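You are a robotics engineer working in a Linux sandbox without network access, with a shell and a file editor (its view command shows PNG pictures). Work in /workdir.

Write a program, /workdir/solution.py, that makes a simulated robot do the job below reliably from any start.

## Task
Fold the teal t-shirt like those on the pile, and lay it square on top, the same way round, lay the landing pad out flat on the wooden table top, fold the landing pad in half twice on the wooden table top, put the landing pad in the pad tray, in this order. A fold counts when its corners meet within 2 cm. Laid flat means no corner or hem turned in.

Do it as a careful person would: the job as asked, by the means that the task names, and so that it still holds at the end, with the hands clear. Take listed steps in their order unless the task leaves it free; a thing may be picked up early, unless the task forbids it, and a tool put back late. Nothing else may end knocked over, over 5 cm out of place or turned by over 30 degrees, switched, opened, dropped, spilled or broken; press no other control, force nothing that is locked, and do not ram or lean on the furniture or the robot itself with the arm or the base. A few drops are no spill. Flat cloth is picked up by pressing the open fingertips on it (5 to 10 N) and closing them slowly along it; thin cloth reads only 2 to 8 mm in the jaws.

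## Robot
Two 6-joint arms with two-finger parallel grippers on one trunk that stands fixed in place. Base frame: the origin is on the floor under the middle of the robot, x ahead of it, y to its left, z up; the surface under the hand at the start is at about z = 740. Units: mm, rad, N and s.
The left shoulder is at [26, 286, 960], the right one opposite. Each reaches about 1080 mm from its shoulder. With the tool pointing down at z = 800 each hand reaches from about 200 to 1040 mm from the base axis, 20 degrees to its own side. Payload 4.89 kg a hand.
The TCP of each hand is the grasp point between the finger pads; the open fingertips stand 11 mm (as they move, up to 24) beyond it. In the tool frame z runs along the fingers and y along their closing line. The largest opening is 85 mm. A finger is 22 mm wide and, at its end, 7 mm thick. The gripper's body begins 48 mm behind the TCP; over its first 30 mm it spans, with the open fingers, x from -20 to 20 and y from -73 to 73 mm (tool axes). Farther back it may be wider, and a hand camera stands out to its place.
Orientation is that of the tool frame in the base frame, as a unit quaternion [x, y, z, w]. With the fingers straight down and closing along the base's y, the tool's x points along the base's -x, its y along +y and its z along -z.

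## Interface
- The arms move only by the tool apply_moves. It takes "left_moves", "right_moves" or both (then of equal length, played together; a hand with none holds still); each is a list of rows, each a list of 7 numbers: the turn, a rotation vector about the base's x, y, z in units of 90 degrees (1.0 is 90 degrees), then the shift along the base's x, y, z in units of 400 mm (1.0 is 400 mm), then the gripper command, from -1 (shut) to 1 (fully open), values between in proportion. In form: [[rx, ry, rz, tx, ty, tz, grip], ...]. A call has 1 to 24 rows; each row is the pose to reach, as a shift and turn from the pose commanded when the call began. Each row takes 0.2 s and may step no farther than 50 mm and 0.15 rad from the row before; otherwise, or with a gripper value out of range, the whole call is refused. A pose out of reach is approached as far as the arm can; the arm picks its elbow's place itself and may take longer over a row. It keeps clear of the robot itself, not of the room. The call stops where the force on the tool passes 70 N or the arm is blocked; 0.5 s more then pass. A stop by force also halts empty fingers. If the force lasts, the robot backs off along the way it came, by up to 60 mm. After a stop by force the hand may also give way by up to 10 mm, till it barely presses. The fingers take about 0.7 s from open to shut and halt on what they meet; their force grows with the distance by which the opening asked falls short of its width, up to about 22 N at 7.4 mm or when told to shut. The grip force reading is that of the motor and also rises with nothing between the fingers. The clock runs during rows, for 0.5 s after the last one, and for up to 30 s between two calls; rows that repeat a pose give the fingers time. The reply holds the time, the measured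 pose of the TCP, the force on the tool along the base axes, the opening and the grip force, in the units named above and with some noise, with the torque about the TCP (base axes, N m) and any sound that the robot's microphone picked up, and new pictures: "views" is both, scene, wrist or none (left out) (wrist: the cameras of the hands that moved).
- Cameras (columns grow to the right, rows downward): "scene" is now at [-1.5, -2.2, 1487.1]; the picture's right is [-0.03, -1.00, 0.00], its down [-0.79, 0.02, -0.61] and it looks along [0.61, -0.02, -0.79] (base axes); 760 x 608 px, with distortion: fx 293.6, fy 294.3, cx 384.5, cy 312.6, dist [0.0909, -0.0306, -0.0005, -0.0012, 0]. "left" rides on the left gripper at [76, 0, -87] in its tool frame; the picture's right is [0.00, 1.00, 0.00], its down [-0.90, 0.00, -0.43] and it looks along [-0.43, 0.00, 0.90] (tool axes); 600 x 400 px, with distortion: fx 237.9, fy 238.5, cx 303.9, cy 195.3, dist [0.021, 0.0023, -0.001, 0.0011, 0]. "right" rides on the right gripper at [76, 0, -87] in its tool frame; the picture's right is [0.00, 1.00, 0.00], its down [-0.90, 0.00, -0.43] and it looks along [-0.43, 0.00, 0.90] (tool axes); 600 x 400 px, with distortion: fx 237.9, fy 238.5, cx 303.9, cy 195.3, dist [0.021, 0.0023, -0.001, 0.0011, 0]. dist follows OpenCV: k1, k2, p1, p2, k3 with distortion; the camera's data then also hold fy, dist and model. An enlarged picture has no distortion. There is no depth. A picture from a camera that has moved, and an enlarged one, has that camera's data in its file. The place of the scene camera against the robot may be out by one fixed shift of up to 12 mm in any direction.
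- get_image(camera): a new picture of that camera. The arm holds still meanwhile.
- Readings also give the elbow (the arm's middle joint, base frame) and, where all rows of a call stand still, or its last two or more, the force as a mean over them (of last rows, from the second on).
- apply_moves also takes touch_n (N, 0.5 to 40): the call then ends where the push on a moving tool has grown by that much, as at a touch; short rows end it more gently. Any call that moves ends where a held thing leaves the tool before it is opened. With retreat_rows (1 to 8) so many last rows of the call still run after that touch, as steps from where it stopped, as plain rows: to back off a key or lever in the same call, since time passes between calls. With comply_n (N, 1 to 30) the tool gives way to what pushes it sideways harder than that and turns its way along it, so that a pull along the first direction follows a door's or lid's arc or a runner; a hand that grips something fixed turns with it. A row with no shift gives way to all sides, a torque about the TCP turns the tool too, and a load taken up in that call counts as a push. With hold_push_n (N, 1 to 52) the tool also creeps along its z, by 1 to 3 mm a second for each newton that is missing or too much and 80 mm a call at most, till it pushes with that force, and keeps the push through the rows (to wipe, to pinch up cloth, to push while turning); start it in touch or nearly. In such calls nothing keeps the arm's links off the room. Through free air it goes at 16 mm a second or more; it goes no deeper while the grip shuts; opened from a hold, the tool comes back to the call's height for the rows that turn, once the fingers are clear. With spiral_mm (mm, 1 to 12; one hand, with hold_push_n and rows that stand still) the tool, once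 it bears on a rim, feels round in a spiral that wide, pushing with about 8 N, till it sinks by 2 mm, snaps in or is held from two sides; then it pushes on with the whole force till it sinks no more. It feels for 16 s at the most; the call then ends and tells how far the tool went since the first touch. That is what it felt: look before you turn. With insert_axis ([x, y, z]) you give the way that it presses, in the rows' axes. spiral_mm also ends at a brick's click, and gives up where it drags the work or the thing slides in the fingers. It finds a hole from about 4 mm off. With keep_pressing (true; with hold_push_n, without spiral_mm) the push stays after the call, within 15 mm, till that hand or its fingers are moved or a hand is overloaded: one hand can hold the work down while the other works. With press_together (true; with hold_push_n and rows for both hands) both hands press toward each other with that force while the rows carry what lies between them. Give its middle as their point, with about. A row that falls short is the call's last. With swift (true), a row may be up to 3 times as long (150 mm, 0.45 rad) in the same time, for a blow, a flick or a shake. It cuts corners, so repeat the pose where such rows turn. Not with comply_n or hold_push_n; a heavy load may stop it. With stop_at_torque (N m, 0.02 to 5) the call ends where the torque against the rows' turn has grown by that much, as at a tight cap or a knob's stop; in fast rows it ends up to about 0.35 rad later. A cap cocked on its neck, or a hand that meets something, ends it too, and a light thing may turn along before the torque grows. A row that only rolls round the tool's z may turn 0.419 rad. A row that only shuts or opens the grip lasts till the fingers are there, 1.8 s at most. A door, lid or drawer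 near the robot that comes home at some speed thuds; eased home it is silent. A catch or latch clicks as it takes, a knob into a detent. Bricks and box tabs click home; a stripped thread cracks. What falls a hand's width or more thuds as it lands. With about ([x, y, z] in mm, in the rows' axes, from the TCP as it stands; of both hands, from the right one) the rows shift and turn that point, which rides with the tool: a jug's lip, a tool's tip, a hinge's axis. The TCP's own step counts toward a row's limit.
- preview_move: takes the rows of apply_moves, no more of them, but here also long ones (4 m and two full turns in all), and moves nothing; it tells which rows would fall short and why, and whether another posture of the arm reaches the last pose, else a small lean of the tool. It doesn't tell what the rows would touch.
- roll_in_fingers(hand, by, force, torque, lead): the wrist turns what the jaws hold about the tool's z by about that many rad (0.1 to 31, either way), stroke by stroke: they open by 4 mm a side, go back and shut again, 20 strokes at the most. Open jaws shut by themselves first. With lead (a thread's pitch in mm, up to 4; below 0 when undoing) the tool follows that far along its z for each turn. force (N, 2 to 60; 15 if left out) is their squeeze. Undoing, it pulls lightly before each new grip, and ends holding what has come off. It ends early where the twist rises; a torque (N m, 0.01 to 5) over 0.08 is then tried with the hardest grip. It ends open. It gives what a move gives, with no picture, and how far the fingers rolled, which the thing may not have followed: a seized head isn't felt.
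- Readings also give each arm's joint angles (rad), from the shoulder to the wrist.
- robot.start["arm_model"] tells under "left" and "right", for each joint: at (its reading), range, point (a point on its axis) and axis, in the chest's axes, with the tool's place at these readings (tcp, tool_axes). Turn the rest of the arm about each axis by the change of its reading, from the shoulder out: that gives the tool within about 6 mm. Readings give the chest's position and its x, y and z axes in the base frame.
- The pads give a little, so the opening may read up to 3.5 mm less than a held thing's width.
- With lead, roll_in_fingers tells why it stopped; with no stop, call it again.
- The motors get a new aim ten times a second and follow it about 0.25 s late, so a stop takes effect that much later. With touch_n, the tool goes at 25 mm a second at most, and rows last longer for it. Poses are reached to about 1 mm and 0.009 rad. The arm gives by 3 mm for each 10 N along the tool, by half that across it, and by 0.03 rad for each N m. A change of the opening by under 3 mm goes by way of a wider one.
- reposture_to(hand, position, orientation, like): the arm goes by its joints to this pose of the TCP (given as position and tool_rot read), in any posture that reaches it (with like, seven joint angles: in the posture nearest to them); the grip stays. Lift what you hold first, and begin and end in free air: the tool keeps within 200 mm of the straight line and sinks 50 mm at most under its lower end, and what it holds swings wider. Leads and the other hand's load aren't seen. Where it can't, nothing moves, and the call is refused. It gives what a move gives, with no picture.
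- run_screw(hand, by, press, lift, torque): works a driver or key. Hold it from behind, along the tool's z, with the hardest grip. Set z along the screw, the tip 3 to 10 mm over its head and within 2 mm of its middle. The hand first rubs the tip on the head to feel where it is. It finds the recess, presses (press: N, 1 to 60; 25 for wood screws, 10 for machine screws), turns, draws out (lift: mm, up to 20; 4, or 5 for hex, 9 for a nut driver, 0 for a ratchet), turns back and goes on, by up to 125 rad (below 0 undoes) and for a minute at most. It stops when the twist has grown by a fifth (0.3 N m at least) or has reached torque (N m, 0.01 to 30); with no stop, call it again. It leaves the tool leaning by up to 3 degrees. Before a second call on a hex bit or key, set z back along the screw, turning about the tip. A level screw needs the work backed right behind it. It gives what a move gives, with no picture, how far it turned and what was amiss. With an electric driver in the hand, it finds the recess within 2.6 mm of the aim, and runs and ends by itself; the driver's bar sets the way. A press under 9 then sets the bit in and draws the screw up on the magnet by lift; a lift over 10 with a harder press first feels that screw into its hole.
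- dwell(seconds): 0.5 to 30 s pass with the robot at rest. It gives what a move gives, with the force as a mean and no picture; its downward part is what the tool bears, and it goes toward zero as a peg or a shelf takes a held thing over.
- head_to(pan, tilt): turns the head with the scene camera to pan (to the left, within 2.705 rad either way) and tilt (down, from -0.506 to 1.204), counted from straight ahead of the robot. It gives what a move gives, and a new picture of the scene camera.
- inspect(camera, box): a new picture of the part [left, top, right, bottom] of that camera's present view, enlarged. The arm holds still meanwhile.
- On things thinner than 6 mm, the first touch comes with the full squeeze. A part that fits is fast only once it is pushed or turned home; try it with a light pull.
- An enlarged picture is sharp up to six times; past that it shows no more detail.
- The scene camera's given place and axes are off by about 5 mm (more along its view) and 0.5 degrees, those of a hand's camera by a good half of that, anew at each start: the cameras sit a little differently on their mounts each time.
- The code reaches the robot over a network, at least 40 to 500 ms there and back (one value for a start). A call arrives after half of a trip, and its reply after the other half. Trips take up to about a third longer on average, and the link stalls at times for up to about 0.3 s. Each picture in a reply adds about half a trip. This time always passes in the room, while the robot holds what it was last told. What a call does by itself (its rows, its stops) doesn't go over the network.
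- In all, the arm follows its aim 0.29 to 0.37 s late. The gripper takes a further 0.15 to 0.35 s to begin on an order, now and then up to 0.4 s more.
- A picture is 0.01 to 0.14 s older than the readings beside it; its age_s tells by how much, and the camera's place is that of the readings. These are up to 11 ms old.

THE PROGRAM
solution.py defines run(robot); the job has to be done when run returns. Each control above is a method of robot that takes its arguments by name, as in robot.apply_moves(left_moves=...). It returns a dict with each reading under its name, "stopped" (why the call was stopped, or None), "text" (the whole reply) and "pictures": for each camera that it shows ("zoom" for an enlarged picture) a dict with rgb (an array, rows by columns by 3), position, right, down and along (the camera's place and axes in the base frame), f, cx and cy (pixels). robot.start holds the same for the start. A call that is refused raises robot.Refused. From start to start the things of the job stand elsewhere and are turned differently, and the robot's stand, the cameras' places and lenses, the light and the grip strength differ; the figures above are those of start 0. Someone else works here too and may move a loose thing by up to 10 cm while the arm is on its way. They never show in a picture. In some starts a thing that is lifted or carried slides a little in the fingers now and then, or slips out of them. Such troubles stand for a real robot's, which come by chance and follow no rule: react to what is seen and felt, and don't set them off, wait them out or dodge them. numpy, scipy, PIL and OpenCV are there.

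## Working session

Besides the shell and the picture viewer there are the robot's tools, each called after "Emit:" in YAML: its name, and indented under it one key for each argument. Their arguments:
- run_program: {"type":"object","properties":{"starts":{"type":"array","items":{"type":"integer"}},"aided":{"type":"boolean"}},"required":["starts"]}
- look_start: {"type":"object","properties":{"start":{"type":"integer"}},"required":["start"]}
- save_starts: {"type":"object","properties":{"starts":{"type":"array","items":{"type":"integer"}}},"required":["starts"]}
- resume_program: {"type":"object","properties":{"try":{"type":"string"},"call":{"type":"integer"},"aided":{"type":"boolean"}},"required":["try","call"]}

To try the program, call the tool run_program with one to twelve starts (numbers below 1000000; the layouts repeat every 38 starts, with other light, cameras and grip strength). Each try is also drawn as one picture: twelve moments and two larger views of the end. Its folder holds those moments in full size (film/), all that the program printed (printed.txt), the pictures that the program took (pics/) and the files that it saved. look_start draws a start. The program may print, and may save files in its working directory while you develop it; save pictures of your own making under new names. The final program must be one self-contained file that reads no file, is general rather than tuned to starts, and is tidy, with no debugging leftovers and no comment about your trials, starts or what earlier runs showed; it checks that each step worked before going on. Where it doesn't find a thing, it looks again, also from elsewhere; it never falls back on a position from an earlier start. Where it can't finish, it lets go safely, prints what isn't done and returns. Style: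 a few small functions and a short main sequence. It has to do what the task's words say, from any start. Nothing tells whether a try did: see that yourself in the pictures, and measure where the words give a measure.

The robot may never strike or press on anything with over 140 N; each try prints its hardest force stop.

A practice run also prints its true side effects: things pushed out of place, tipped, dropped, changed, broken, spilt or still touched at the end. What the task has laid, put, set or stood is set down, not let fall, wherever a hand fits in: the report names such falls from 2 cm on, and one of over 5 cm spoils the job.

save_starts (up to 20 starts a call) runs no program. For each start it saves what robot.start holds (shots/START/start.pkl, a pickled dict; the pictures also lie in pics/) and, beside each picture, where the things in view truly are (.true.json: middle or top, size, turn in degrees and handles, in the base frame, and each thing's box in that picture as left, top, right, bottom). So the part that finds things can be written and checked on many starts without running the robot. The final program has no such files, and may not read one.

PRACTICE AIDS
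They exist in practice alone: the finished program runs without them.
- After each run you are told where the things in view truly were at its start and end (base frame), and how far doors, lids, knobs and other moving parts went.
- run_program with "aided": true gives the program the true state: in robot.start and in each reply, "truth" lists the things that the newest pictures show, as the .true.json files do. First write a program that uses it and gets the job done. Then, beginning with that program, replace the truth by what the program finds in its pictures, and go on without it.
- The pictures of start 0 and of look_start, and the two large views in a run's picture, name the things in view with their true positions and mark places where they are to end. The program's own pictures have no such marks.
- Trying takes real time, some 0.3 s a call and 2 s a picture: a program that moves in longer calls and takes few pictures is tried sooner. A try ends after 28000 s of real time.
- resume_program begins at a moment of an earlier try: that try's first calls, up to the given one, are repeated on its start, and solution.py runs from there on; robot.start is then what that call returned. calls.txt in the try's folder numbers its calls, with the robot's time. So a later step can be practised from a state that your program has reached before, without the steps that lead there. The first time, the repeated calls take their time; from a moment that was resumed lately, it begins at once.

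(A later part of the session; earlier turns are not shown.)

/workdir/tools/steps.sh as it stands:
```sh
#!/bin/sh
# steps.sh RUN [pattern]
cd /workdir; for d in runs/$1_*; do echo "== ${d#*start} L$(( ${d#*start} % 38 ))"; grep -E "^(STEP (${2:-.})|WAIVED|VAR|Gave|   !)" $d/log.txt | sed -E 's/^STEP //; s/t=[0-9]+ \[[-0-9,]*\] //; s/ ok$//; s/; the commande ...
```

```bash
cd /workdir; tools/steps.sh 021 'fold|put|squ|strip' | sed -E 's/ -?[0-9.]+ size \[[0-9,]*\]//; s/ open 0.*//'; grep -h "tray error" runs/021*/log.txt | tr '\n' ' '
```

```text
== 76 L0
VAR nudge 0 open 56 slack 0 squeeze 10 20
fold_once pairs [-15,7] [-7,7] max 16 top 20
strip low 2.2 top -3.6
fold_again corners [[8,17],[2,4],[-6,-13],[-3,-7]] max 33 top 37
squeeze corners [[2,10],[0,4],[-2,-10],[-1,-4]] max 21 top 36
put_in_tray corners [[7,12],[1,4],[-5,-10],[-3,-6]] max 26 top 40
squeeze corners [[5,11],[6,8],[-6,-11],[-5,-8]] max 26 top 41
== 78 L2
VAR nudge 8 open 56 slack 0 squeeze 10 8
fold_once pairs [-11,11] [-6,4] max 15 top 18
strip low -3.6 top -11.6
strip low -5.5 top -12.1
strip pairs [-10,11] [-6,4]
fold_again corners [[2,12],[0,-2],[-1,-8],[0,-3]] max 20 top 28
squeeze corners [[5,10],[-6,-2],[-3,-5],[4,-2]] max 18 top 28
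put_in_tray corners [[2,21],[1,-9],[1,-15],[-4,2]] max 37 top 28
squeeze corners [[0,21],[1,-8],[2,-15],[-3,2]] max 36 top 31
== 79 L3
VAR nudge 14 open 56 slack 0 squeeze 16 24
fold_once pairs [-20,5] [-4,4] max 21 top 36
strip low -2.9 top -8.5
strip low -5.6 top -12.6
strip pairs [-21,3] [-5,4]
fold_again corners [[8,11],[1,-2],[-8,-9],[0,-1]] max 26 top 30
squeeze corners [[4,4],[0,-1],[-6,-4],[1,0]] max 13 top 31
put_in_tray corners [[10,22],[-1,-12],[-8,-15],[-1,6]] max 42 top 30
squeeze corners [[3,14],[1,-8],[-3,-11],[-1,5]] max 26 top 31
== 80 L4
VAR nudge 0 open 64 slack 0 squeeze 16 12
   ! call 32 stopped in row 7 (left hand): the force on the tool passed its limit at 70 N (the readings are from after the stop)
fold_once pairs [-15,8] [-9,4] max 17 top 20
strip low -7.3 top -12.5
fold_again corners [[9,16],[5,7],[-9,-16],[-5,-7]] max 36 top 37
squeeze corners [[4,4],[1,6],[-4,-6],[0,-4]] max 16 top 34
put_in_tray corners [[5,18],[5,2],[-2,-15],[-8,-4]] max 34 top 40
squeeze corners [[1,15],[4,0],[-1,-12],[-5,-3]] max 27 top 43
== 83 L7
VAR nudge 8 open 64 slack 0 squeeze 10 20
fold_once pairs [-9,10] [-6,0] max 14 top 19
strip low -1.0 top -4.9
strip low -1.9 top -5.8
strip pairs [-9,10] [-6,0]
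fold_again corners [[15,77],[18,41],[-49,-30],[16,-88]] max 165 top 41
squeeze corners [[-2,55],[-1,35],[-26,-8],[29,-82]] max 140 top 39
put_in_tray corners [[52,65],[36,39],[-30,-30],[-57,-74]] max 177 top 39
squeeze corners [[36,61],[26,26],[-16,-23],[-45,-64]] max 149 top 46
== 84 L8
VAR nudge 14 open 64 slack 0 squeeze 10 8
fold_once pairs [-11,11] [-8,0] max 16 top 19
strip low -3.3 top -7.6
strip low -5.5 top -10.6
strip pairs [-10,10] [-8,1]
fold_again corners [[10,14],[3,5],[-6,-12],[-7,-7]] max 30 top 35
squeeze corners [[9,6],[2,7],[-5,-7],[-6,-5]] max 19 top 35
put_in_tray corners [[7,29],[4,-7],[-2,-22],[-9,0]] max 52 top 27
squeeze corners [[-4,22],[4,-2],[0,-20],[0,0]] max 45 top 30
== 85 L9
VAR nudge 0 open 56 slack 7 squeeze 16 24
fold_once pairs [-14,9] [-5,6] max 17 top 19
strip low -2.8 top -9.7
fold_again corners [[15,21],[-2,0],[-6,-11],[-7,-11]] max 39 top 29
squeeze corners [[7,12],[-1,0],[-1,-6],[-5,-7]] max 22 top 27
put_in_tray corners [[12,29],[0,-9],[-4,-15],[-8,-5]] max 47 top 29
squeeze corners [[6,22],[1,-7],[-1,-11],[-6,-4]] max 34 top 30
== 86 L10
VAR nudge 8 open 56 slack 7 squeeze 16 12
fold_once pairs [-14,11] [-7,3] max 18 top 19
strip low -0.7 top -6.9
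strip low -2.4 top -8.7
strip pairs [-14,11] [-7,3]
fold_again corners [[17,14],[-9,1],[-24,-7],[16,-7]] max 46 top 32
squeeze corners [[1,-2],[-3,4],[-10,9],[12,-11]] max 30 top 48
put_in_tray corners [[33,30],[-11,-8],[-24,-17],[3,-5]] max 74 top 37
squeeze corners [[30,26],[-10,-7],[-22,-13],[1,-6]] max 64 top 35
== 88 L12
VAR nudge 14 open 56 slack 7 squeeze 10 20
fold_once pairs [-12,11] [-5,6] max 16 top 18
strip low -1.8 top -9.5
strip low -2.9 top -12.3
strip pairs [-10,8] [-5,7]
fold_again corners [[7,13],[1,-1],[-3,-6],[-4,-6]] max 22 top 32
squeeze corners [[3,8],[0,-1],[0,-4],[-2,-2]] max 13 top 33
put_in_tray corners [[4,21],[2,-7],[-1,-14],[-5,0]] max 35 top 35
squeeze corners [[-1,16],[2,-5],[3,-11],[-4,0]] max 27 top 36
== 89 L13
VAR nudge 0 open 64 slack 7 squeeze 10 8
fold_once pairs [-8,12] [-7,5] max 14 top 18
strip low -2.8 top -10.2
fold_again corners [[22,86],[10,49],[-43,-69],[11,-66]] max 168 top 45
squeeze corners [[7,78],[2,44],[-32,-63],[23,-59]] max 146 top 45
put_in_tray corners [[58,68],[39,42],[-41,-41],[-56,-69]] max 181 top 40
squeeze corners [[59,62],[20,24],[-32,-31],[-47,-55]] max 162 top 40
== 92 L16
VAR nudge 8 open 64 slack 7 squeeze 16 24
fold_once pairs [-22,5] [-4,8] max 22 top 37
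strip low 0.5 top -4.3
strip low -0.9 top -6.3
strip pairs [-22,5] [-6,8]
fold_again corners [[149,117],[-149,-105],[-152,-114],[152,102]] max 379 top 20
Gave up a pinch missed the pad
== 98 L22
VAR nudge 14 open 64 slack 7 squeeze 16 12
fold_once pairs [-18,7] [-6,4] max 19 top 20
strip low -3.1 top -8.0
strip low -6.0 top -11.0
strip pairs [-18,5] [-6,4]
fold_again corners [[14,19],[7,7],[-9,-13],[-12,-12]] max 41 top 33
squeeze corners [[6,8],[6,1],[-6,-5],[-6,-4]] max 20 top 34
put_in_tray corners [[-3,31],[13,-12],[1,-28],[-11,9]] max 59 top 40
squeeze corners [[-2,33],[7,-17],[1,-28],[-5,12]] max 61 top 40
tray error [-1,-6] tray error [-4,-1] tray error [0,2] tray error [1,-1] tray error [-4,-1] tray error [0,1] tray error [-5,1] tray error [-2,3] tray error [-1,3] tray error [-5,-1] tray error [4,1] 
```

```bash
cd /workdir; wc -l src/*.py dev/*.py
```

```text
   105 src/00_head.py
   165 src/10_arms.py
   143 src/20_eye.py
   120 src/30_cloth.py
   175 src/40_job.py
   152 dev/base.py
    61 dev/dbg.py
    40 dev/e1.py
    58 dev/e10.py
    61 dev/e2.py
    36 dev/e3.py
    18 dev/e4.py
    96 dev/e5.py
   106 dev/e6.py
    25 dev/e7.py
    57 dev/e8.py
    82 dev/e9.py
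     6 dev/ident.py
     8 dev/once.py
    43 dev/padonly.py
    88 dev/spy.py
    33 dev/v14.py
    81 dev/v16.py
    90 dev/v17.py
   105 dev/v18.py
    59 dev/v19.py
    84 dev/v20.py
    94 dev/v21.py
    39 dev/x.py
  2230 total
```

```bash
cd /workdir; cat src/00_head.py src/10_arms.py
```

```text
"""Folds the t-shirt onto the pile; lays the landing pad out, folds it twice and puts it in its tray.

Every fold is made alike: two hands pinch the cloth on the fold line, lift it till it hangs, and lay it down again.
"""
import itertools

import cv2
import numpy as np
from scipy import ndimage
from scipy.optimize import least_squares
from scipy.spatial.transform import Rotation as Rot

HANDS = ("left", "right")
SIDE = {"left": 1, "right": -1}
UP = np.array([0.0, 0.0, 1.0])
QUARTER = np.pi / 2
TABLE = 740.0               # height of the table top
TIP = 24.0                  # shut fingertips beyond the TCP
REACH = 803.0               # usable stretch from shoulder to wrist
PAD_SIDE = 380.0
PILE_TOP = 42.0
TRAY_RIM = 35.0


class Failed(Exception):
    """A step did not work out."""


def require(condition, otherwise):
    if not condition:
        raise Failed(otherwise)


# ---------------------------------------------------------------- geometry

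def unit(angle):
    return np.array([np.cos(angle), np.sin(angle)])


def heading(v):
    return float(np.arctan2(v[1], v[0]))


def wrap(angle, period=2 * np.pi):
    return (angle + period / 2) % period - period / 2


def area(outline):
    return cv2.contourArea(np.float32(outline))


def hull(outline):
    return cv2.convexHull(np.float32(outline))[:, 0]


def depth(outline, point):
    """How far the point lies inside the outline."""
    return cv2.pointPolygonTest(np.float32(outline), (float(point[0]), float(point[1])), True)


def evenly(outline, step=3.0):
    ring = np.vstack([outline, outline[:1]])
    way = np.r_[0, np.cumsum(np.linalg.norm(np.diff(ring, axis=0), axis=1))]
    return np.stack([np.interp(np.arange(0, way[-1] + 1e-6, step), way, axis) for axis in ring.T], 1)


class Frame:
    """A rectangle on the table: u runs along its angle, v to the left of that."""

    def __init__(self, centre, angle, size=(0, 0)):
        self.centre, self.angle, self.size = np.array(centre, float), angle, np.array(size, float)
        self.axes = np.array([unit(angle), unit(angle + QUARTER)])

    @classmethod
    def fitted(cls, outline, near):
        """The rectangle that follows an outline's sides, with u the direction closest to `near`."""
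        chords = (outline - np.roll(outline, 12, 0)) @ [1, 1j]
        axes = cls((0, 0), near + wrap(np.angle((chords ** 4).sum()) / 4 - near, QUARTER))
        low, high = np.percentile(axes.local(outline), [5, 95], axis=0)
        return cls(axes.at(*(low + high) / 2), axes.angle, high - low)

    def at(self, u, v=0.0):
        return self.centre + (u, v) @ self.axes

    def local(self, points):
        return (points - self.centre) @ self.axes.T

    def turned(self, quarters):
        return Frame(self.centre, self.angle + quarters * QUARTER, np.roll(self.size, quarters))

    def lengthwise(self):
        """The same rectangle with u along its long side, away from the robot."""
        return self.turned(-1 if self.angle > 0 else 1) if self.size[1] > 1.4 * self.size[0] else self

    def edges(self, outline, u):
        """The v of the outline's left and right edge at u."""
        local = self.local(outline)
        off = np.abs(local[:, 0] - u)
        across = local[off < off.min() + 5, 1]
        return np.array([across.max(), across.min()])

    def rim(self):
        return evenly(self.centre + np.array([(1, 1), (-1, 1), (-1, -1), (1, -1)]) * self.size / 2 @ self.axes, 24)


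# ---------------------------------------------------------------- arms

def pose(xy, height, yaw=0.0, lean=(0, 0), opening=0.0):
    """Fingertips at xy and height over the table; the wrist leans toward `lean` (rad)."""
    return np.array([xy[0], xy[1], height, yaw, lean[0], lean[1], opening], float)


def moved(p, by=(0, 0, 0), opening=None):
    return np.r_[p[:3] + by, p[3:6], p[6] if opening is None else opening]


def rotation(p):
    return Rot.from_rotvec([-p[5], p[4], 0]) * Rot.from_quat([-np.sin(p[3] / 2), np.cos(p[3] / 2), 0, 0])


def tcp(p):
    return p[:3] + TABLE * UP - rotation(p).apply(TIP * UP)


def arm_shape(hand, p):
    """The arm's stretch, its pan angle and balls (x, y, z, radius) that cover its links."""
    tx, ty, tz = rotation(p).as_matrix().T
    base = np.array([60.0, 420.0 * SIDE[hand], 960.0])
    tip = p[:3] + TABLE * UP
    wrist = tip - 266 * tz
    span = max(np.hypot(*(wrist - base)[:2]), 135)
    pan = heading(wrist - base) + SIDE[hand] * np.arcsin(134 / span)
    out, left = np.r_[unit(pan), 0], np.r_[unit(pan + np.pi / 2), 0]
    inward = -SIDE[hand] * left
    link = np.cross(tz, left)
    link /= np.linalg.norm(link)
    knuckle = wrist - 100 * link
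    far, high = (knuckle - base) @ out, (knuckle - base)[2]
    stretch = np.hypot(far, high)
    rise = np.arctan2(high, far) + np.arccos(np.clip((stretch ** 2 + 425 ** 2 - 392 ** 2) / (850 * stretch), -1, 1))
    elbow = base + 425 * (np.cos(rise) * out + np.sin(rise) * UP)
    rods = [(base - 120 * UP, base, 70, 3), (base, base + 150 * inward, 90, 3),
            (base + 138 * inward, elbow + 138 * inward, 64, 9), (elbow, elbow + 150 * inward, 98, 3),
            (elbow, knuckle - 127 * inward, 44, 9), (knuckle - 145 * inward, knuckle, 44, 4),
            (knuckle - 20 * link, wrist, 44, 4), (wrist - 20 * tz, tip - 110 * tz, 44, 5),
            (tip - 90 * tz - 42 * ty, tip - 90 * tz + 42 * ty, 26, 3),
            (tip - 115 * tz + 50 * tx, tip - 115 * tz + 80 * tx, 25, 2), (tip - 50 * tz, tip - 12 * tz, 18, 2)]
    balls = [np.c_[np.linspace(a, b, n), np.full(n, r)] for a, b, r, n in rods]
    return stretch, pan, np.vstack(balls)


def reaching(hand, p):
    """The pose, leaned toward the shoulder as far as it takes to reach it."""
    home = np.array([60, 420 * SIDE[hand]]) - p[:2]
    p = p.copy()
    for _ in range(40):
        if arm_shape(hand, p)[0] <= REACH:
            break
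        p[4:6] += 0.03 * home / np.linalg.norm(home)
    return p


def arm_gap(step):
    a, b = (arm_shape(h, step[h])[2] for h in HANDS)
    return (np.linalg.norm(a[:, None, :3] - b[None, :, :3], axis=2) - a[:, None, 3] - b[None, :, 3]).min()


def eased(step, gap=15):
    """The step, with the wrists leaned so that the arms reach it and keep apart."""
    for lean in np.arange(0, 0.5, 0.04):
        poses = {h: reaching(h, p + pose((0, 0), 0, 0, (0, SIDE[h] * lean))) for h, p in step.items()}
        if len(poses) < 2 or arm_gap(poses) > gap:
            break
    return poses


def straight(start, end, pace):
    """The rows from one step to another."""
    change = {h: end[h] - start[h] for h in start}
    n = int(max(max(np.linalg.norm(d[:3]) / pace, np.linalg.norm(d[3:6]) / 0.11) for d in change.values())) + 1
    return [{h: start[h] + change[h] * (i + 1) / n for h in start} for i in range(n)]


def feasible(step, spare=70):
    """Whether the two arms can take these poses with little leaning."""
    for hand, p in step.items():
        stretch, pan, _ = arm_shape(hand, p)
        if not 180 < stretch < REACH + spare or abs(p[3] - pan) > 3:
            return False
    return arm_gap({h: reaching(h, p) for h, p in step.items()}) > 15


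class Arms:
    """Moves the hands through poses, each step given as {hand: pose}."""

    def __init__(self, robot):
        self.robot, self.state, self.laden = robot, robot.start, []
        self.grip = {h: self.opening(h) if self.opening(h) > 18 else 0.0 for h in HANDS}

    def opening(self, hand):
        return self.state[hand + "_opening"]

    def at(self, hand):
        rot = Rot.from_quat(self.state[hand + "_tool_rot"])
        back = -rot.apply(UP)
        lean = back[:2] / np.sinc(np.arccos(min(back[2], 1.0)) / np.pi)
        ahead = (Rot.from_rotvec([lean[1], -lean[0], 0]) * rot).apply([-1, 0, 0])
        tip = np.array(self.state[hand + "_position"]) - TIP * back
        pan = -SIDE[hand] * self.state[hand + "_joint angles"][0]
        return pose(tip, tip[2] - TABLE, pan + wrap(heading(ahead) - pan), lean, self.grip[hand])

    def play(self, rows, **options):
        moves = {}
        for h in rows[0]:
            now = self.at(h)
            moves[h + "_moves"] = [np.r_[(rotation(r[h]) * rotation(now).inv()).as_rotvec() / (np.pi / 2),
                                         (tcp(r[h]) - tcp(now)) / 400,
                                         np.clip(r[h][6] / 42.5 - 1, -1, 1)].tolist() for r in rows]
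        self.state = self.robot.apply_moves(**moves, **options)
        self.grip.update({h: p[6] for h, p in rows[-1].items()})

    def go(self, *steps, pace=42):
        """Runs through the steps at `pace` mm a row, and goes on if cloth slips from a hand."""
        rows = [{h: self.at(h) for h in steps[0]}]
        for step in steps:
            way = straight(rows[-1], eased(step), pace)
            if len(step) == 2 and min(map(arm_gap, way)) < 10:
                way = straight(rows[-1], eased(min(way, key=arm_gap), 30), pace)
                way += straight(way[-1], eased(step), pace)
            rows += way
        del rows[0]
        while rows:
            self.play(rows[:24])
            misses = [max(np.linalg.norm((self.at(h) - p)[:6] * np.repeat([1, 150], 3)) for h, p in row.items())
                      for row in rows[:24]]
            if "left the tool" in (self.state["stopped"] or ""):
                return self.go(*rows[np.argmin(misses):], pace=pace + 1)
            require(not self.state["stopped"] and misses[-1] < 16, "an arm was held up")
            rows = rows[24:]

    def park(self, aside=0):
        """Takes the hands out of the head camera's view."""
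        self.put_down()
        risen = {h: moved(self.at(h), max(150 - self.at(h)[2], 0) * UP) for h in HANDS}
        parked = {"left": pose((560 - aside, 580 + aside), 300), "right": pose((560 - aside, -680 - aside / 2), 300)}
        if any(np.linalg.norm(risen[h][:3] - parked[h][:3]) > 10 for h in HANDS):
            self.go(risen, parked)

    def holding(self, hands):
        return all(self.opening(h) > 0.8 for h in hands)

    def tension(self):
        """The pull of what is stretched between the hands."""
        pull = np.subtract(self.state["right_wrist_force"], self.state["left_wrist_force"])
        return pull[:2] @ unit(heading(self.at("left") - self.at("right"))) / 2

    def let_go(self, opening):
        opened = {h: moved(self.at(h), opening=opening) for h in self.laden}
        self.laden = []
        self.play([opened])
        self.go({h: moved(p, -rotation(p).apply(40 * UP)) for h, p in opened.items()}, pace=15)

    def put_down(self):
        """Lowers whatever the hands hold till they touch, and lets go."""
        if self.laden:
            now = {h: self.at(h) for h in self.laden}
            self.play(straight(now, {h: moved(p, min(15 - p[2], 0) * UP) for h, p in now.items()}, 20), touch_n=4)
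            self.let_go(50)
```

```bash
cd /workdir; cat src/20_eye.py
```

```text
# ---------------------------------------------------------------- pictures

# log(red / green) and log(blue / green), counted from those of the wood
TINTS = {"wood": (0, 0), "face": (0.43, -0.49), "back": (0.43, -0.17), "grey": (-0.22, 0.35),
         "teal": (-0.8, 0.42), "blue": (-0.69, 0.9), "joint": (-0.58, 0.57)}
COLOURS = {"t-shirt": ["teal"], "pile": ["teal"], "pad": ["face", "back"], "tray": ["blue"]}


def project(cam, points):
    seen = (np.asarray(points, float) - cam["position"]) @ np.c_[cam["right"], cam["down"], cam["along"]]
    flat = seen[..., :2] / np.maximum(seen[..., 2:], 1)
    k1, k2 = cam.get("dist", (0, 0))[:2]
    r2 = np.minimum((flat ** 2).sum(-1, keepdims=True), 2)
    return flat * (1 + k1 * r2 + k2 * r2 ** 2) * cam["f"] + (cam["cx"], cam["cy"])


def raised(xy, height):
    xy = np.atleast_2d(xy)
    return np.c_[xy, np.full(len(xy), TABLE + height)]


def corrected(cam, error):
    turn = Rot.from_rotvec(error[3:])
    return {**cam, "position": cam["position"] + error[:3], **{k: turn.apply(cam[k]) for k in ("right", "down", "along")}}


def morph(mask, how, size):
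    return cv2.morphologyEx(np.uint8(mask), how, cv2.getStructuringElement(cv2.MORPH_ELLIPSE, (size | 1, size | 1)))


class View:
    """An undistorted picture with its pixels sorted by colour."""

    def __init__(self, cam):
        self.cam = cam
        self.logs = np.log(cv2.GaussianBlur(np.float32(cam["rgb"]), (0, 0), 1) + 4)
        tint = self.logs[..., ::2] - self.logs[..., 1:2]
        wood = np.abs(tint - (0.24, -0.39)).max(-1) < 0.16
        tint -= np.median(tint[wood], 0) if wood.any() else (0.24, -0.39)
        self.light = self.logs[..., 1] - np.median(self.logs[wood | ~wood.any(), 1])
        self.kind = np.argmin([np.linalg.norm(tint - t, axis=-1) for t in TINTS.values()], 0)

    def mask(self, *tints):
        return np.isin(self.kind, [list(TINTS).index(t) for t in tints])

    def share(self, tints, places, height=0):
        """The part of these places on the table that shows one of the tints."""
        pixels = project(self.cam, raised(places, height))
        return ndimage.map_coordinates(np.float32(self.mask(*tints)), pixels.T[::-1], order=0).mean()

    def on_plane(self, pixels, height):
        c = self.cam
        flat = (np.atleast_2d(pixels) - (c["cx"], c["cy"])) / c["f"]
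        rays = flat @ [c["right"], c["down"]] + c["along"]
        return c["position"][:2] + rays[:, :2] * (TABLE + height - c["position"][2]) / np.minimum(rays[:, 2:], -0.05)

    def outlines(self, tints, height):
        """The outlines in mm of the sizeable patches of these tints with their white print, the largest first."""
        mask = morph(self.mask(*tints), cv2.MORPH_OPEN, 3)
        white = self.mask("grey") & (self.light > 0) & morph(mask, cv2.MORPH_DILATE, int(self.cam["f"] / 22))
        if "face" in tints:
            mask = morph(mask | morph(white, cv2.MORPH_OPEN, 3), cv2.MORPH_CLOSE, 7)
        found = sorted(cv2.findContours(mask, cv2.RETR_EXTERNAL, cv2.CHAIN_APPROX_NONE)[0], key=cv2.contourArea)
        outlines = [self.on_plane(c[:, 0], height) for c in found[::-1]]
        return [evenly(o) for o in outlines if area(o) > 12000 and np.linalg.norm(o.mean(0)) < 1400]


class Eye:
    """Finds things on the table in enlarged pictures."""

    def __init__(self, robot, arms):
        self.robot, self.arms, self.error, self.pan = robot, arms, np.zeros(6), None

    def turn(self, pan):
        if pan != self.pan:
            self.pan, self.scene = pan, self.robot.head_to(pan=pan - 0.1, tilt=0.92)["pictures"]["scene"]

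    def look(self, places=None, height=0, camera="scene"):
        cam = self.scene if camera == "scene" else self.robot.start["pictures"][camera]
        size = np.array(cam["rgb"].shape[1::-1])
        box = np.r_[0, 0, size]
        if places is not None:
            pixels = project(cam, raised(places, height))
            low = np.clip(pixels.min(0) - 25, 0, size - 60)
            box = np.r_[low, np.clip(pixels.max(0) + 25, low + 60, size)]
        zoom = self.robot.inspect(camera=camera, box=box.astype(int).tolist())["pictures"]["zoom"]
        return View(corrected(zoom, self.error * (camera == "scene")))

    def find(self, thing, height, near=None, rank=0):
        """The outline of a thing: the patch nearest to a place, or else that of this rank in size."""
        for aside, pan in ((0, 0), (200, 0), (200, 0.45), (200, -0.45)):
            self.arms.park(aside)
            self.turn(pan)
            patches = self.look().outlines(COLOURS[thing], height)[rank:]
            if not patches:
                continue
            rough = patches[0] if near is None else max(patches, key=lambda o: depth(o, near))
            self.view = self.look(rough, height)
            patches = [o for o in self.view.outlines(COLOURS[thing], height) if depth(hull(o), rough.mean(0)) > 0]
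            if patches:
                return patches[0]
        raise Failed(f"the {thing} is nowhere to be seen")

    def confirm(self, outline, height):
        """Makes sure that no bare table shows where a thing was seen."""
        inward = outline.mean(0) - outline
        inside = outline + 10 * inward / np.linalg.norm(inward, axis=1, keepdims=True)
        inside = [p for p in inside if depth(outline, p) > 5]
        require(self.look(outline, height).share(["wood"], inside, height) < 0.07, "something has been moved")

    def fingertip(self, p):
        """The camera, the end of the dark fingers at pose p, and the pixel where it shows."""
        view = self.look(Frame(p[:2], 0, (120, 120)).rim(), p[2])
        end = p[:3] + TABLE * UP + rotation(p).apply([11, 0, -7])
        at, back = project(view.cam, [end, end - rotation(p).apply(UP)])
        steps = np.array([at - back, (at - back)[::-1] * (-1, 1)])
        light = view.logs.max(-1)
        pixels = np.stack(np.indices(light.shape)[::-1], -1)
        ahead, aside = np.moveaxis((pixels - at) @ np.linalg.inv(steps), -1, 0)
        near = (np.abs(aside) < 45) & (np.abs(ahead + 10) < 45)
        dark = (light < np.percentile(light[near], 3) + 0.4) & ~view.mask("teal", "blue")
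        dark = near & (morph(dark, cv2.MORPH_OPEN, 7) > 0)
        if not dark.any():
            return None
        last = np.percentile(ahead[dark], 99.5)
        middle = np.percentile(aside[dark & (ahead > last - 10)], [3, 97]).mean()
        return view.cam, end, at + (last, middle) @ steps

    def calibrate(self):
        """Finds how the head camera sits on its mount, from where it sees the fingertips."""
        self.turn(0)
        sights = []
        for spots in (((720, 200), (720, -400)), ((470, 130), (520, -330)), ((480, -80), (740, -240))):
            self.arms.go({h: pose(xy, 90, heading(xy), 0.45 * unit(heading(xy))) for h, xy in zip(HANDS, spots)})
            sights += filter(None, (self.fingertip(self.arms.at(h)) for h in HANDS))
        scale = np.repeat([8, 0.008], 3)

        def misfit(e):
            return np.concatenate([e] + [(project(corrected(c, e * scale), p) - seen) * 1000 / c["f"] for c, p, seen in sights])
        rough = least_squares(misfit, np.zeros(6), loss="soft_l1").x
        self.error += least_squares(misfit, rough, loss="cauchy", f_scale=2).x * scale
```

```bash
cd /workdir; cat src/30_cloth.py src/40_job.py
```

```text
# ---------------------------------------------------------------- handling cloth

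# Ways to lay hanging cloth down: (u, height, lean along u) of the hands, in the frame that the cloth is to fill
SIDES_UNDER = [(120, 345, 0), (-75, 151, 0), (70, 14, 0.6)]
HEM_UNDER = [(130, 205, 0), (120, 195, 0), (-95, 25, -0.6)]
SPREAD = [(-220, 460, 0), (-215, 350, 0), (119, 45, 0), (159, 12, 0)]
DOUBLED = [(-110, 215, 0), (-105, 180, 0), (80, 11, 0.6)]
# Turns of the two hands that make their jaws close along u, or across it
ALONG, ACROSS = (-QUARTER, QUARTER), (0, 0)


def abreast(frame, half, u, height, lean=0.0, turns=ALONG, opening=0.0):
    """Both hands side by side in a frame, leaning apart if they are close."""
    splay = np.interp(half, (90, 130), (0.2, 0)) * abs(np.sin(turns[0]))
    return {h: pose(frame.at(u, SIDE[h] * half), height, frame.angle + turn, (lean, SIDE[h] * splay) @ frame.axes, opening)
            for h, turn in zip(HANDS, turns)}


def between(left, right):
    """The frame and the half distance of two hands at these places."""
    return Frame((left + right) / 2, wrap(heading(left - right) - QUARTER)), np.linalg.norm(left - right) / 2


class Bench:
    """The robot at its table."""

    def __init__(self, robot):
        self.arms = Arms(robot)
        self.eye = Eye(robot, self.arms)
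        self.table, self.seen, self.pinched = None, {}, []

    def find(self, thing, height, near=None, rank=0):
        self.seen[thing] = self.eye.find(thing, height, near, rank)
        return self.seen[thing]

    def room(self, thing, wishes, steps):
        """The frame nearest to one of the wishes that is free for a thing and lets the arms run steps(frame)."""
        others = [hull(o) for name, o in self.seen.items() if name != thing]
        shifts = itertools.product(range(-300, 301, 30), range(-510, 511, 30), range(-300, 301, 75))
        for (x, y, turn), wish in itertools.product(sorted(shifts, key=np.linalg.norm), wishes):
            frame = Frame(wish.centre + (x, y), wish.angle + turn / 500, wish.size)
            if (all(depth(self.table, p) > 25 and all(depth(o, p) < -35 for o in others) for p in frame.rim())
                    and all(map(feasible, steps(frame)))):
                return frame
        raise Failed(f"there is no room for the {thing}")

    def pinch(self, thing, grips, inward=(0, 0)):
        """Presses the open fingers on the cloth and shuts them, the hands giving way by `inward`."""
        arms = self.arms
        arms.go(*({h: moved(p, z * UP) for h, p in grips.items()} for z in (130, 65)))
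        self.eye.confirm(self.seen[thing], min(p[2] for p in grips.values()))
        self.pinched = [p[:2] for p in grips.values()]
        arms.go({h: moved(p, rotation(p).apply(13 * (p[6] / 85) ** 2.3 * UP)) for h, p in grips.items()}, pace=25)
        now, arms.laden = {h: arms.at(h) for h in grips}, list(grips)
        arms.play([{h: moved(p, SIDE[h] * part * np.r_[inward, 0], p[6] * (1 - part)) for h, p in now.items()}
                   for part in ((0, 0, 0.33, 0.67, 1, 1, 1) if any(inward) else (0, 0, 1, 1))], hold_push_n=7.5)
        arms.play([{h: moved(arms.at(h), 1.5 * UP) for h in grips}] * 3)
        require(arms.holding(grips), f"a pinch missed the {thing}")

    def take(self, thing, left, right, height=2, turns=ALONG, opening=48, slack=15):
        """Pinches cloth at two places, raises it a little and draws it taut."""
        frame, half = between(left, right)
        inward = 20 if turns == ACROSS else 0
        self.pinch(thing, abreast(frame, half, 0, height, 0, turns, opening), -inward * frame.axes[1])
        half -= inward
        for half in np.arange(half, half + slack + 1, 3 if slack < 20 else 6):
            self.arms.go(*[abreast(frame, half, 0, 60, 0, turns)] * 4)
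            require(self.arms.holding(HANDS), f"the {thing} slipped out")
            if self.arms.tension() > 2:
                break

    def lay(self, thing, wishes, way):
        """Lifts what both hands hold till it hangs, and lays it down near one of the wishes."""
        here, half = between(*(self.arms.at(h)[:2] for h in HANDS))
        half -= max(self.arms.tension() - 4, 0) / 1.5
        turns = [self.arms.at(h)[3] - here.angle for h in HANDS]

        def steps(frame):
            return [abreast(frame, half, *point, turns) for point in way]
        frame = self.room(thing, wishes, lambda f: steps(f) + [abreast(f.lengthwise(), f.size.min() / 2 - 20, 0, 0)])
        first, *rest = steps(frame)
        halfway = Frame((3 * here.centre + frame.at(way[0][0])) / 4, (3 * here.angle + frame.angle) / 4)
        self.arms.go(abreast(halfway, half, 0, way[0][1], 0, turns), first, pace=32)
        self.arms.go(*rest, pace=22)
        self.pinched = [p[:2] for p in rest[-1].values()]
        return frame

    def smooth_out(self, ahead):
        """Undoes the pleats of two pinches: the fingers open on the table while the hands move apart."""
        frame, half = between(*(self.arms.at(h)[:2] for h in HANDS))
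        self.arms.go(abreast(frame, half, 0, 2, 0, ACROSS), pace=10)
        self.arms.play([eased(abreast(frame, half + 27 * part, ahead * u, 2 - 4 * part ** 2, 0, ACROSS, 54 * part))
                        for part, u in zip((0, 0, 0.2, 0.4, 0.6, 0.8, 1, 1, 1, 1), (0,) * 7 + (7, 14, 21))], hold_push_n=5)
        self.arms.let_go(54)

    def halve(self, thing, frame, wishes, way, insets=(17, 17), u=0, **grip):
        """Folds the cloth that fills the frame across its middle."""
        left, right = frame.edges(self.seen[thing], u) - np.multiply(insets, (1, -1))
        self.take(thing, frame.at(u, left), frame.at(u, right), **grip)
        laid = self.lay(thing, wishes, way)
        self.arms.let_go(26)
        return laid

    def tow(self, thing, hand, pack, goal, onto, inset, turn, heights, overrun):
        """Draws folded cloth by its leading edge from the frame `pack` up into the frame `goal`."""
        grip, clear, rest = heights
        lead = pack.size[0] / 2 - inset

        def at(frame, ahead, height, opening=0):
            return {hand: pose(frame.at(lead + ahead), height, frame.angle + turn, opening=opening)}
        self.pinch(thing, at(pack, 0, grip, 56))
        run_up = np.clip(-goal.local(pack.centre)[0] - 40, 120, 260)
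        self.arms.go(at(pack, 5, grip + 45), pace=20)
        require(self.arms.holding([hand]), f"the {thing} slipped out")
        self.arms.go(at(pack, 20, grip + 55), at(goal, -run_up, clear), pace=20)
        self.eye.confirm(self.seen[onto], 20)
        self.arms.go(at(goal, -110, clear), at(goal, overrun - 20, rest + 32), at(goal, overrun, rest), pace=16)
        self.arms.let_go(40)


# ---------------------------------------------------------------- the t-shirt

def survey(bench):
    bench.eye.calibrate()
    bench.arms.park()
    wood = bench.eye.look().outlines(["wood"], 0)
    require(wood, "the table is nowhere to be seen")
    bench.table = hull(np.vstack(wood))
    bench.find("tray", TRAY_RIM / 2)
    bench.find("pad", 2)
    bench.find("pile", PILE_TOP / 2, rank=1)
    return from_above(bench, PILE_TOP - 8)


def from_above(bench, height):
    """The frame of what tops the pile, as the right hand's camera sees it."""
    middle = bench.seen["pile"].mean(0)
    bench.arms.go({"right": pose(middle + (25, 0), 290, 0, (0.1, 0), 85)})
    patches = bench.eye.look(camera="right").outlines(COLOURS["pile"], height)
    require(patches, "the pile is nowhere to be seen")
    return Frame.fitted(max(patches, key=lambda o: depth(o, middle)), 0)


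def fold_sides(bench, pile):
    """Lifts the shirt by its left fold line and lays it down with both sides underneath."""
    outline = bench.find("t-shirt", 3)
    shirt = Frame.fitted(outline, pile.angle)
    hem = -shirt.size[0] / 2
    line = shirt.edges(outline, hem + 100).mean() + 0.45 * pile.size[1]
    shoulder, hem = shirt.turned(-1).edges(outline, -line)
    bench.take("t-shirt", shirt.at(hem + 16, line), shirt.at(shoulder - 18, line), 4, (-QUARTER, -QUARTER))
    wish = Frame(shirt.at(30, -40), 0.87, (pile.size[1], shoulder - hem))
    laid = bench.lay("t-shirt", [wish], SIDES_UNDER)
    bench.arms.let_go(26)
    strip = Frame.fitted(bench.find("t-shirt", 10, laid.centre), laid.angle - QUARTER)
    require(abs(strip.size[1] - pile.size[1]) < 45 and strip.size[0] > 1.7 * pile.size[0], "the shirt's sides are not folded")
    return strip


def fold_across(bench, strip, pile):
    """Lifts the strip by its middle and lays it beside the pile, the hem under the neck."""
    strip = Frame.fitted(bench.find("t-shirt", 10, strip.centre), strip.angle)
    wish = Frame(pile.at(0, 340), pile.angle, pile.size)
    laid = bench.halve("t-shirt", strip, [wish], HEM_UNDER, (20, 20), height=8, slack=0)
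    pack = Frame.fitted(bench.find("t-shirt", 16, laid.centre), laid.angle)
    require(np.abs(pack.size - pile.size).max() < 45, "the shirt is not folded across")
    return pack


def stack(bench, pack, pile):
    bench.find("pile", PILE_TOP / 2, pile.centre)
    pack = Frame.fitted(bench.find("t-shirt", 16, pack.centre), pack.angle)
    pile = from_above(bench, PILE_TOP - 8)
    bench.tow("t-shirt", "right", pack.turned(-1), pile.turned(-1), "pile", 38, QUARTER, (14, PILE_TOP + 58, PILE_TOP + 20), -2)
    bench.arms.park()
    top = from_above(bench, PILE_TOP + 16)
    require(np.linalg.norm(top.centre - pile.centre) < 30 and (top.size < pile.size + 45).all(), "the shirt is not square on the pile")
    del bench.seen["t-shirt"]


# ---------------------------------------------------------------- the landing pad

def corners(outline):
    """The outline's pointed corners: their tips, their inward directions and how far they are from square."""
    before, after = (np.roll(outline, k, 0) - outline for k in (10, -10))
    sense = np.sign(cv2.contourArea(np.float32(outline), True))
    angles = np.angle((before @ [1, 1j]) / (after @ [1, 1j])) * sense % (2 * np.pi)
    tips = np.flatnonzero((angles == ndimage.minimum_filter1d(angles, 21, mode="wrap")) & (angles < 2.4))
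    return [(outline[i], unit(heading(before[i] + after[i])), abs(angles[i] - QUARTER)) for i in tips]


def clear_grip(bench, grip, toward):
    """The place to pinch, shifted toward another till the fingers are on the table and off the tray."""
    jaws = np.outer((-26, 0, 26), unit(heading(toward - grip)))
    for place in np.linspace(grip, toward, 20):
        if all(depth(bench.table, p) > 12 and depth(bench.seen["tray"], p) < -18 for p in place + jaws):
            break
    return place


def corner_grips(bench, outline):
    """Places to pinch at the two corners that most likely end one edge and have not been pleated."""
    choices = []
    for (left, into_left, odd_left), (right, into_right, odd_right) in itertools.permutations(corners(outline), 2):
        frame, half = between(left, right)
        wanted = np.array([left + 22 * into_left - 22 * frame.axes[1], right + 22 * into_right + 22 * frame.axes[1]])
        grips = [clear_grip(bench, p, wanted.mean(0)) for p in wanted]
        line, apart = between(*grips)
        if half > 70 and abs(frame.angle) < 1.7 and all(feasible(abreast(line, w, 0, 0, turns=ACROSS), 0) for w in (apart, apart - 20)):
            spread = min(half, PAD_SIDE / 2) / 2 + 2 * abs(frame.local(outline.mean(0))[0])
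            pleats = sum(np.linalg.norm(p - q) < 70 for p in grips for q in bench.pinched)
            flaws = 40 * (odd_left + odd_right + abs(frame.angle)) + 100 * pleats + np.linalg.norm(grips - wanted)
            choices.append((spread - flaws, grips))
    require(choices, "the pad shows no corners to take it by")
    return max(choices, key=lambda choice: choice[0])[1]


def lay_flat(bench):
    """Lifts the pad by two corners and lays it down face up."""
    outline = bench.find("pad", 2)
    face_up = bench.eye.view.mask("face").sum() > bench.eye.view.mask("back").sum()
    grips = corner_grips(bench, outline)
    line, half = between(*grips)
    ahead = 1 if (line.local(outline.mean(0))[0] < 0) == face_up else -1
    bench.take("pad", *grips, turns=ACROSS, slack=0.7 * PAD_SIDE - half)
    laid = bench.lay("pad", [Frame((560, -30), 0, (PAD_SIDE + 20, PAD_SIDE + 20))], np.multiply(SPREAD, (ahead, 1, 1)))
    bench.smooth_out(ahead)
    outline = bench.find("pad", 2)
    flat = Frame.fitted(outline, laid.angle)
    tips = Frame(flat.centre, flat.angle, (PAD_SIDE, PAD_SIDE)).rim()
    require(min(depth(outline, p) for p in tips) > -22 and area(outline) > 0.94 * PAD_SIDE ** 2, "the pad does not lie flat")
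    return flat


def fold_once(bench, flat):
    laid = bench.halve("pad", flat, [Frame((540, -30), -0.7, (PAD_SIDE / 2, PAD_SIDE))], DOUBLED, u=-3)
    half = Frame.fitted(bench.find("pad", 5), laid.angle)
    require(np.abs(half.size - laid.size).max() < 20, "the corners of the first fold do not meet")
    return half


def fold_again(bench, half):
    """Folds the doubled pad and lays it before the tray, the new fold toward it."""
    tray = Frame.fitted(bench.find("tray", TRAY_RIM / 2), QUARTER / 2)
    wishes = [Frame(side.at(-320), side.angle, (PAD_SIDE / 2, PAD_SIDE / 2)) for side in map(tray.turned, (-1, 0, 1))]
    insets = (17, 9) if half.angle > 0 else (9, 17)
    laid = bench.halve("pad", half.lengthwise(), wishes, DOUBLED, insets, height=4, opening=56)
    pack = Frame.fitted(bench.find("pad", 10), laid.angle)
    require(np.abs(pack.size - laid.size).max() < 30, "the corners of the second fold do not meet")
    return pack


def fold_pad(bench):
    flat = attempt(5, lay_flat, bench)
    return fold_again(bench, fold_once(bench, flat))


def put_in_tray(bench, pack):
    pack = Frame.fitted(bench.find("pad", 10), pack.angle)
    outline = bench.find("tray", TRAY_RIM / 2)
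    tray = Frame.fitted(outline, heading(outline.mean(0) - pack.at(-200)))
    bench.tow("pad", "left", pack, tray, "tray", 18, 0, (8, TRAY_RIM + 48, 20), 8)
    outline = bench.find("pad", 14)
    require((np.abs(tray.local(outline)) < tray.size / 2 - 15).all(), "the pad is not inside the tray")


# ---------------------------------------------------------------- the job

def attempt(tries, step, bench, *known):
    """Repeats a step till it works; after a failure the hands first set down what they hold."""
    for left in reversed(range(tries)):
        try:
            return step(bench, *known)
        except (Failed, bench.arms.robot.Refused) as why:
            print(f"{step.__name__}: {why}")
            bench.arms.put_down()
            require(left, why)


def run(robot):
    bench = Bench(robot)
    to_do = ["fold the t-shirt", "lay it on the pile", "lay out and fold the landing pad", "put it in the tray"]
    try:
        pile = attempt(2, survey, bench)
        strip = attempt(3, fold_sides, bench, pile)
        shirt = attempt(3, fold_across, bench, strip, pile)
        to_do.pop(0)
        attempt(3, stack, bench, shirt, pile)
        to_do.pop(0)
        pad = attempt(4, fold_pad, bench)
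        to_do.pop(0)
        attempt(3, put_in_tray, bench, pad)
        print("The job is done.")
    except (Failed, robot.Refused) as why:
        print(f"Gave up, as {why}. Not done: {', '.join(to_do)}.")
```

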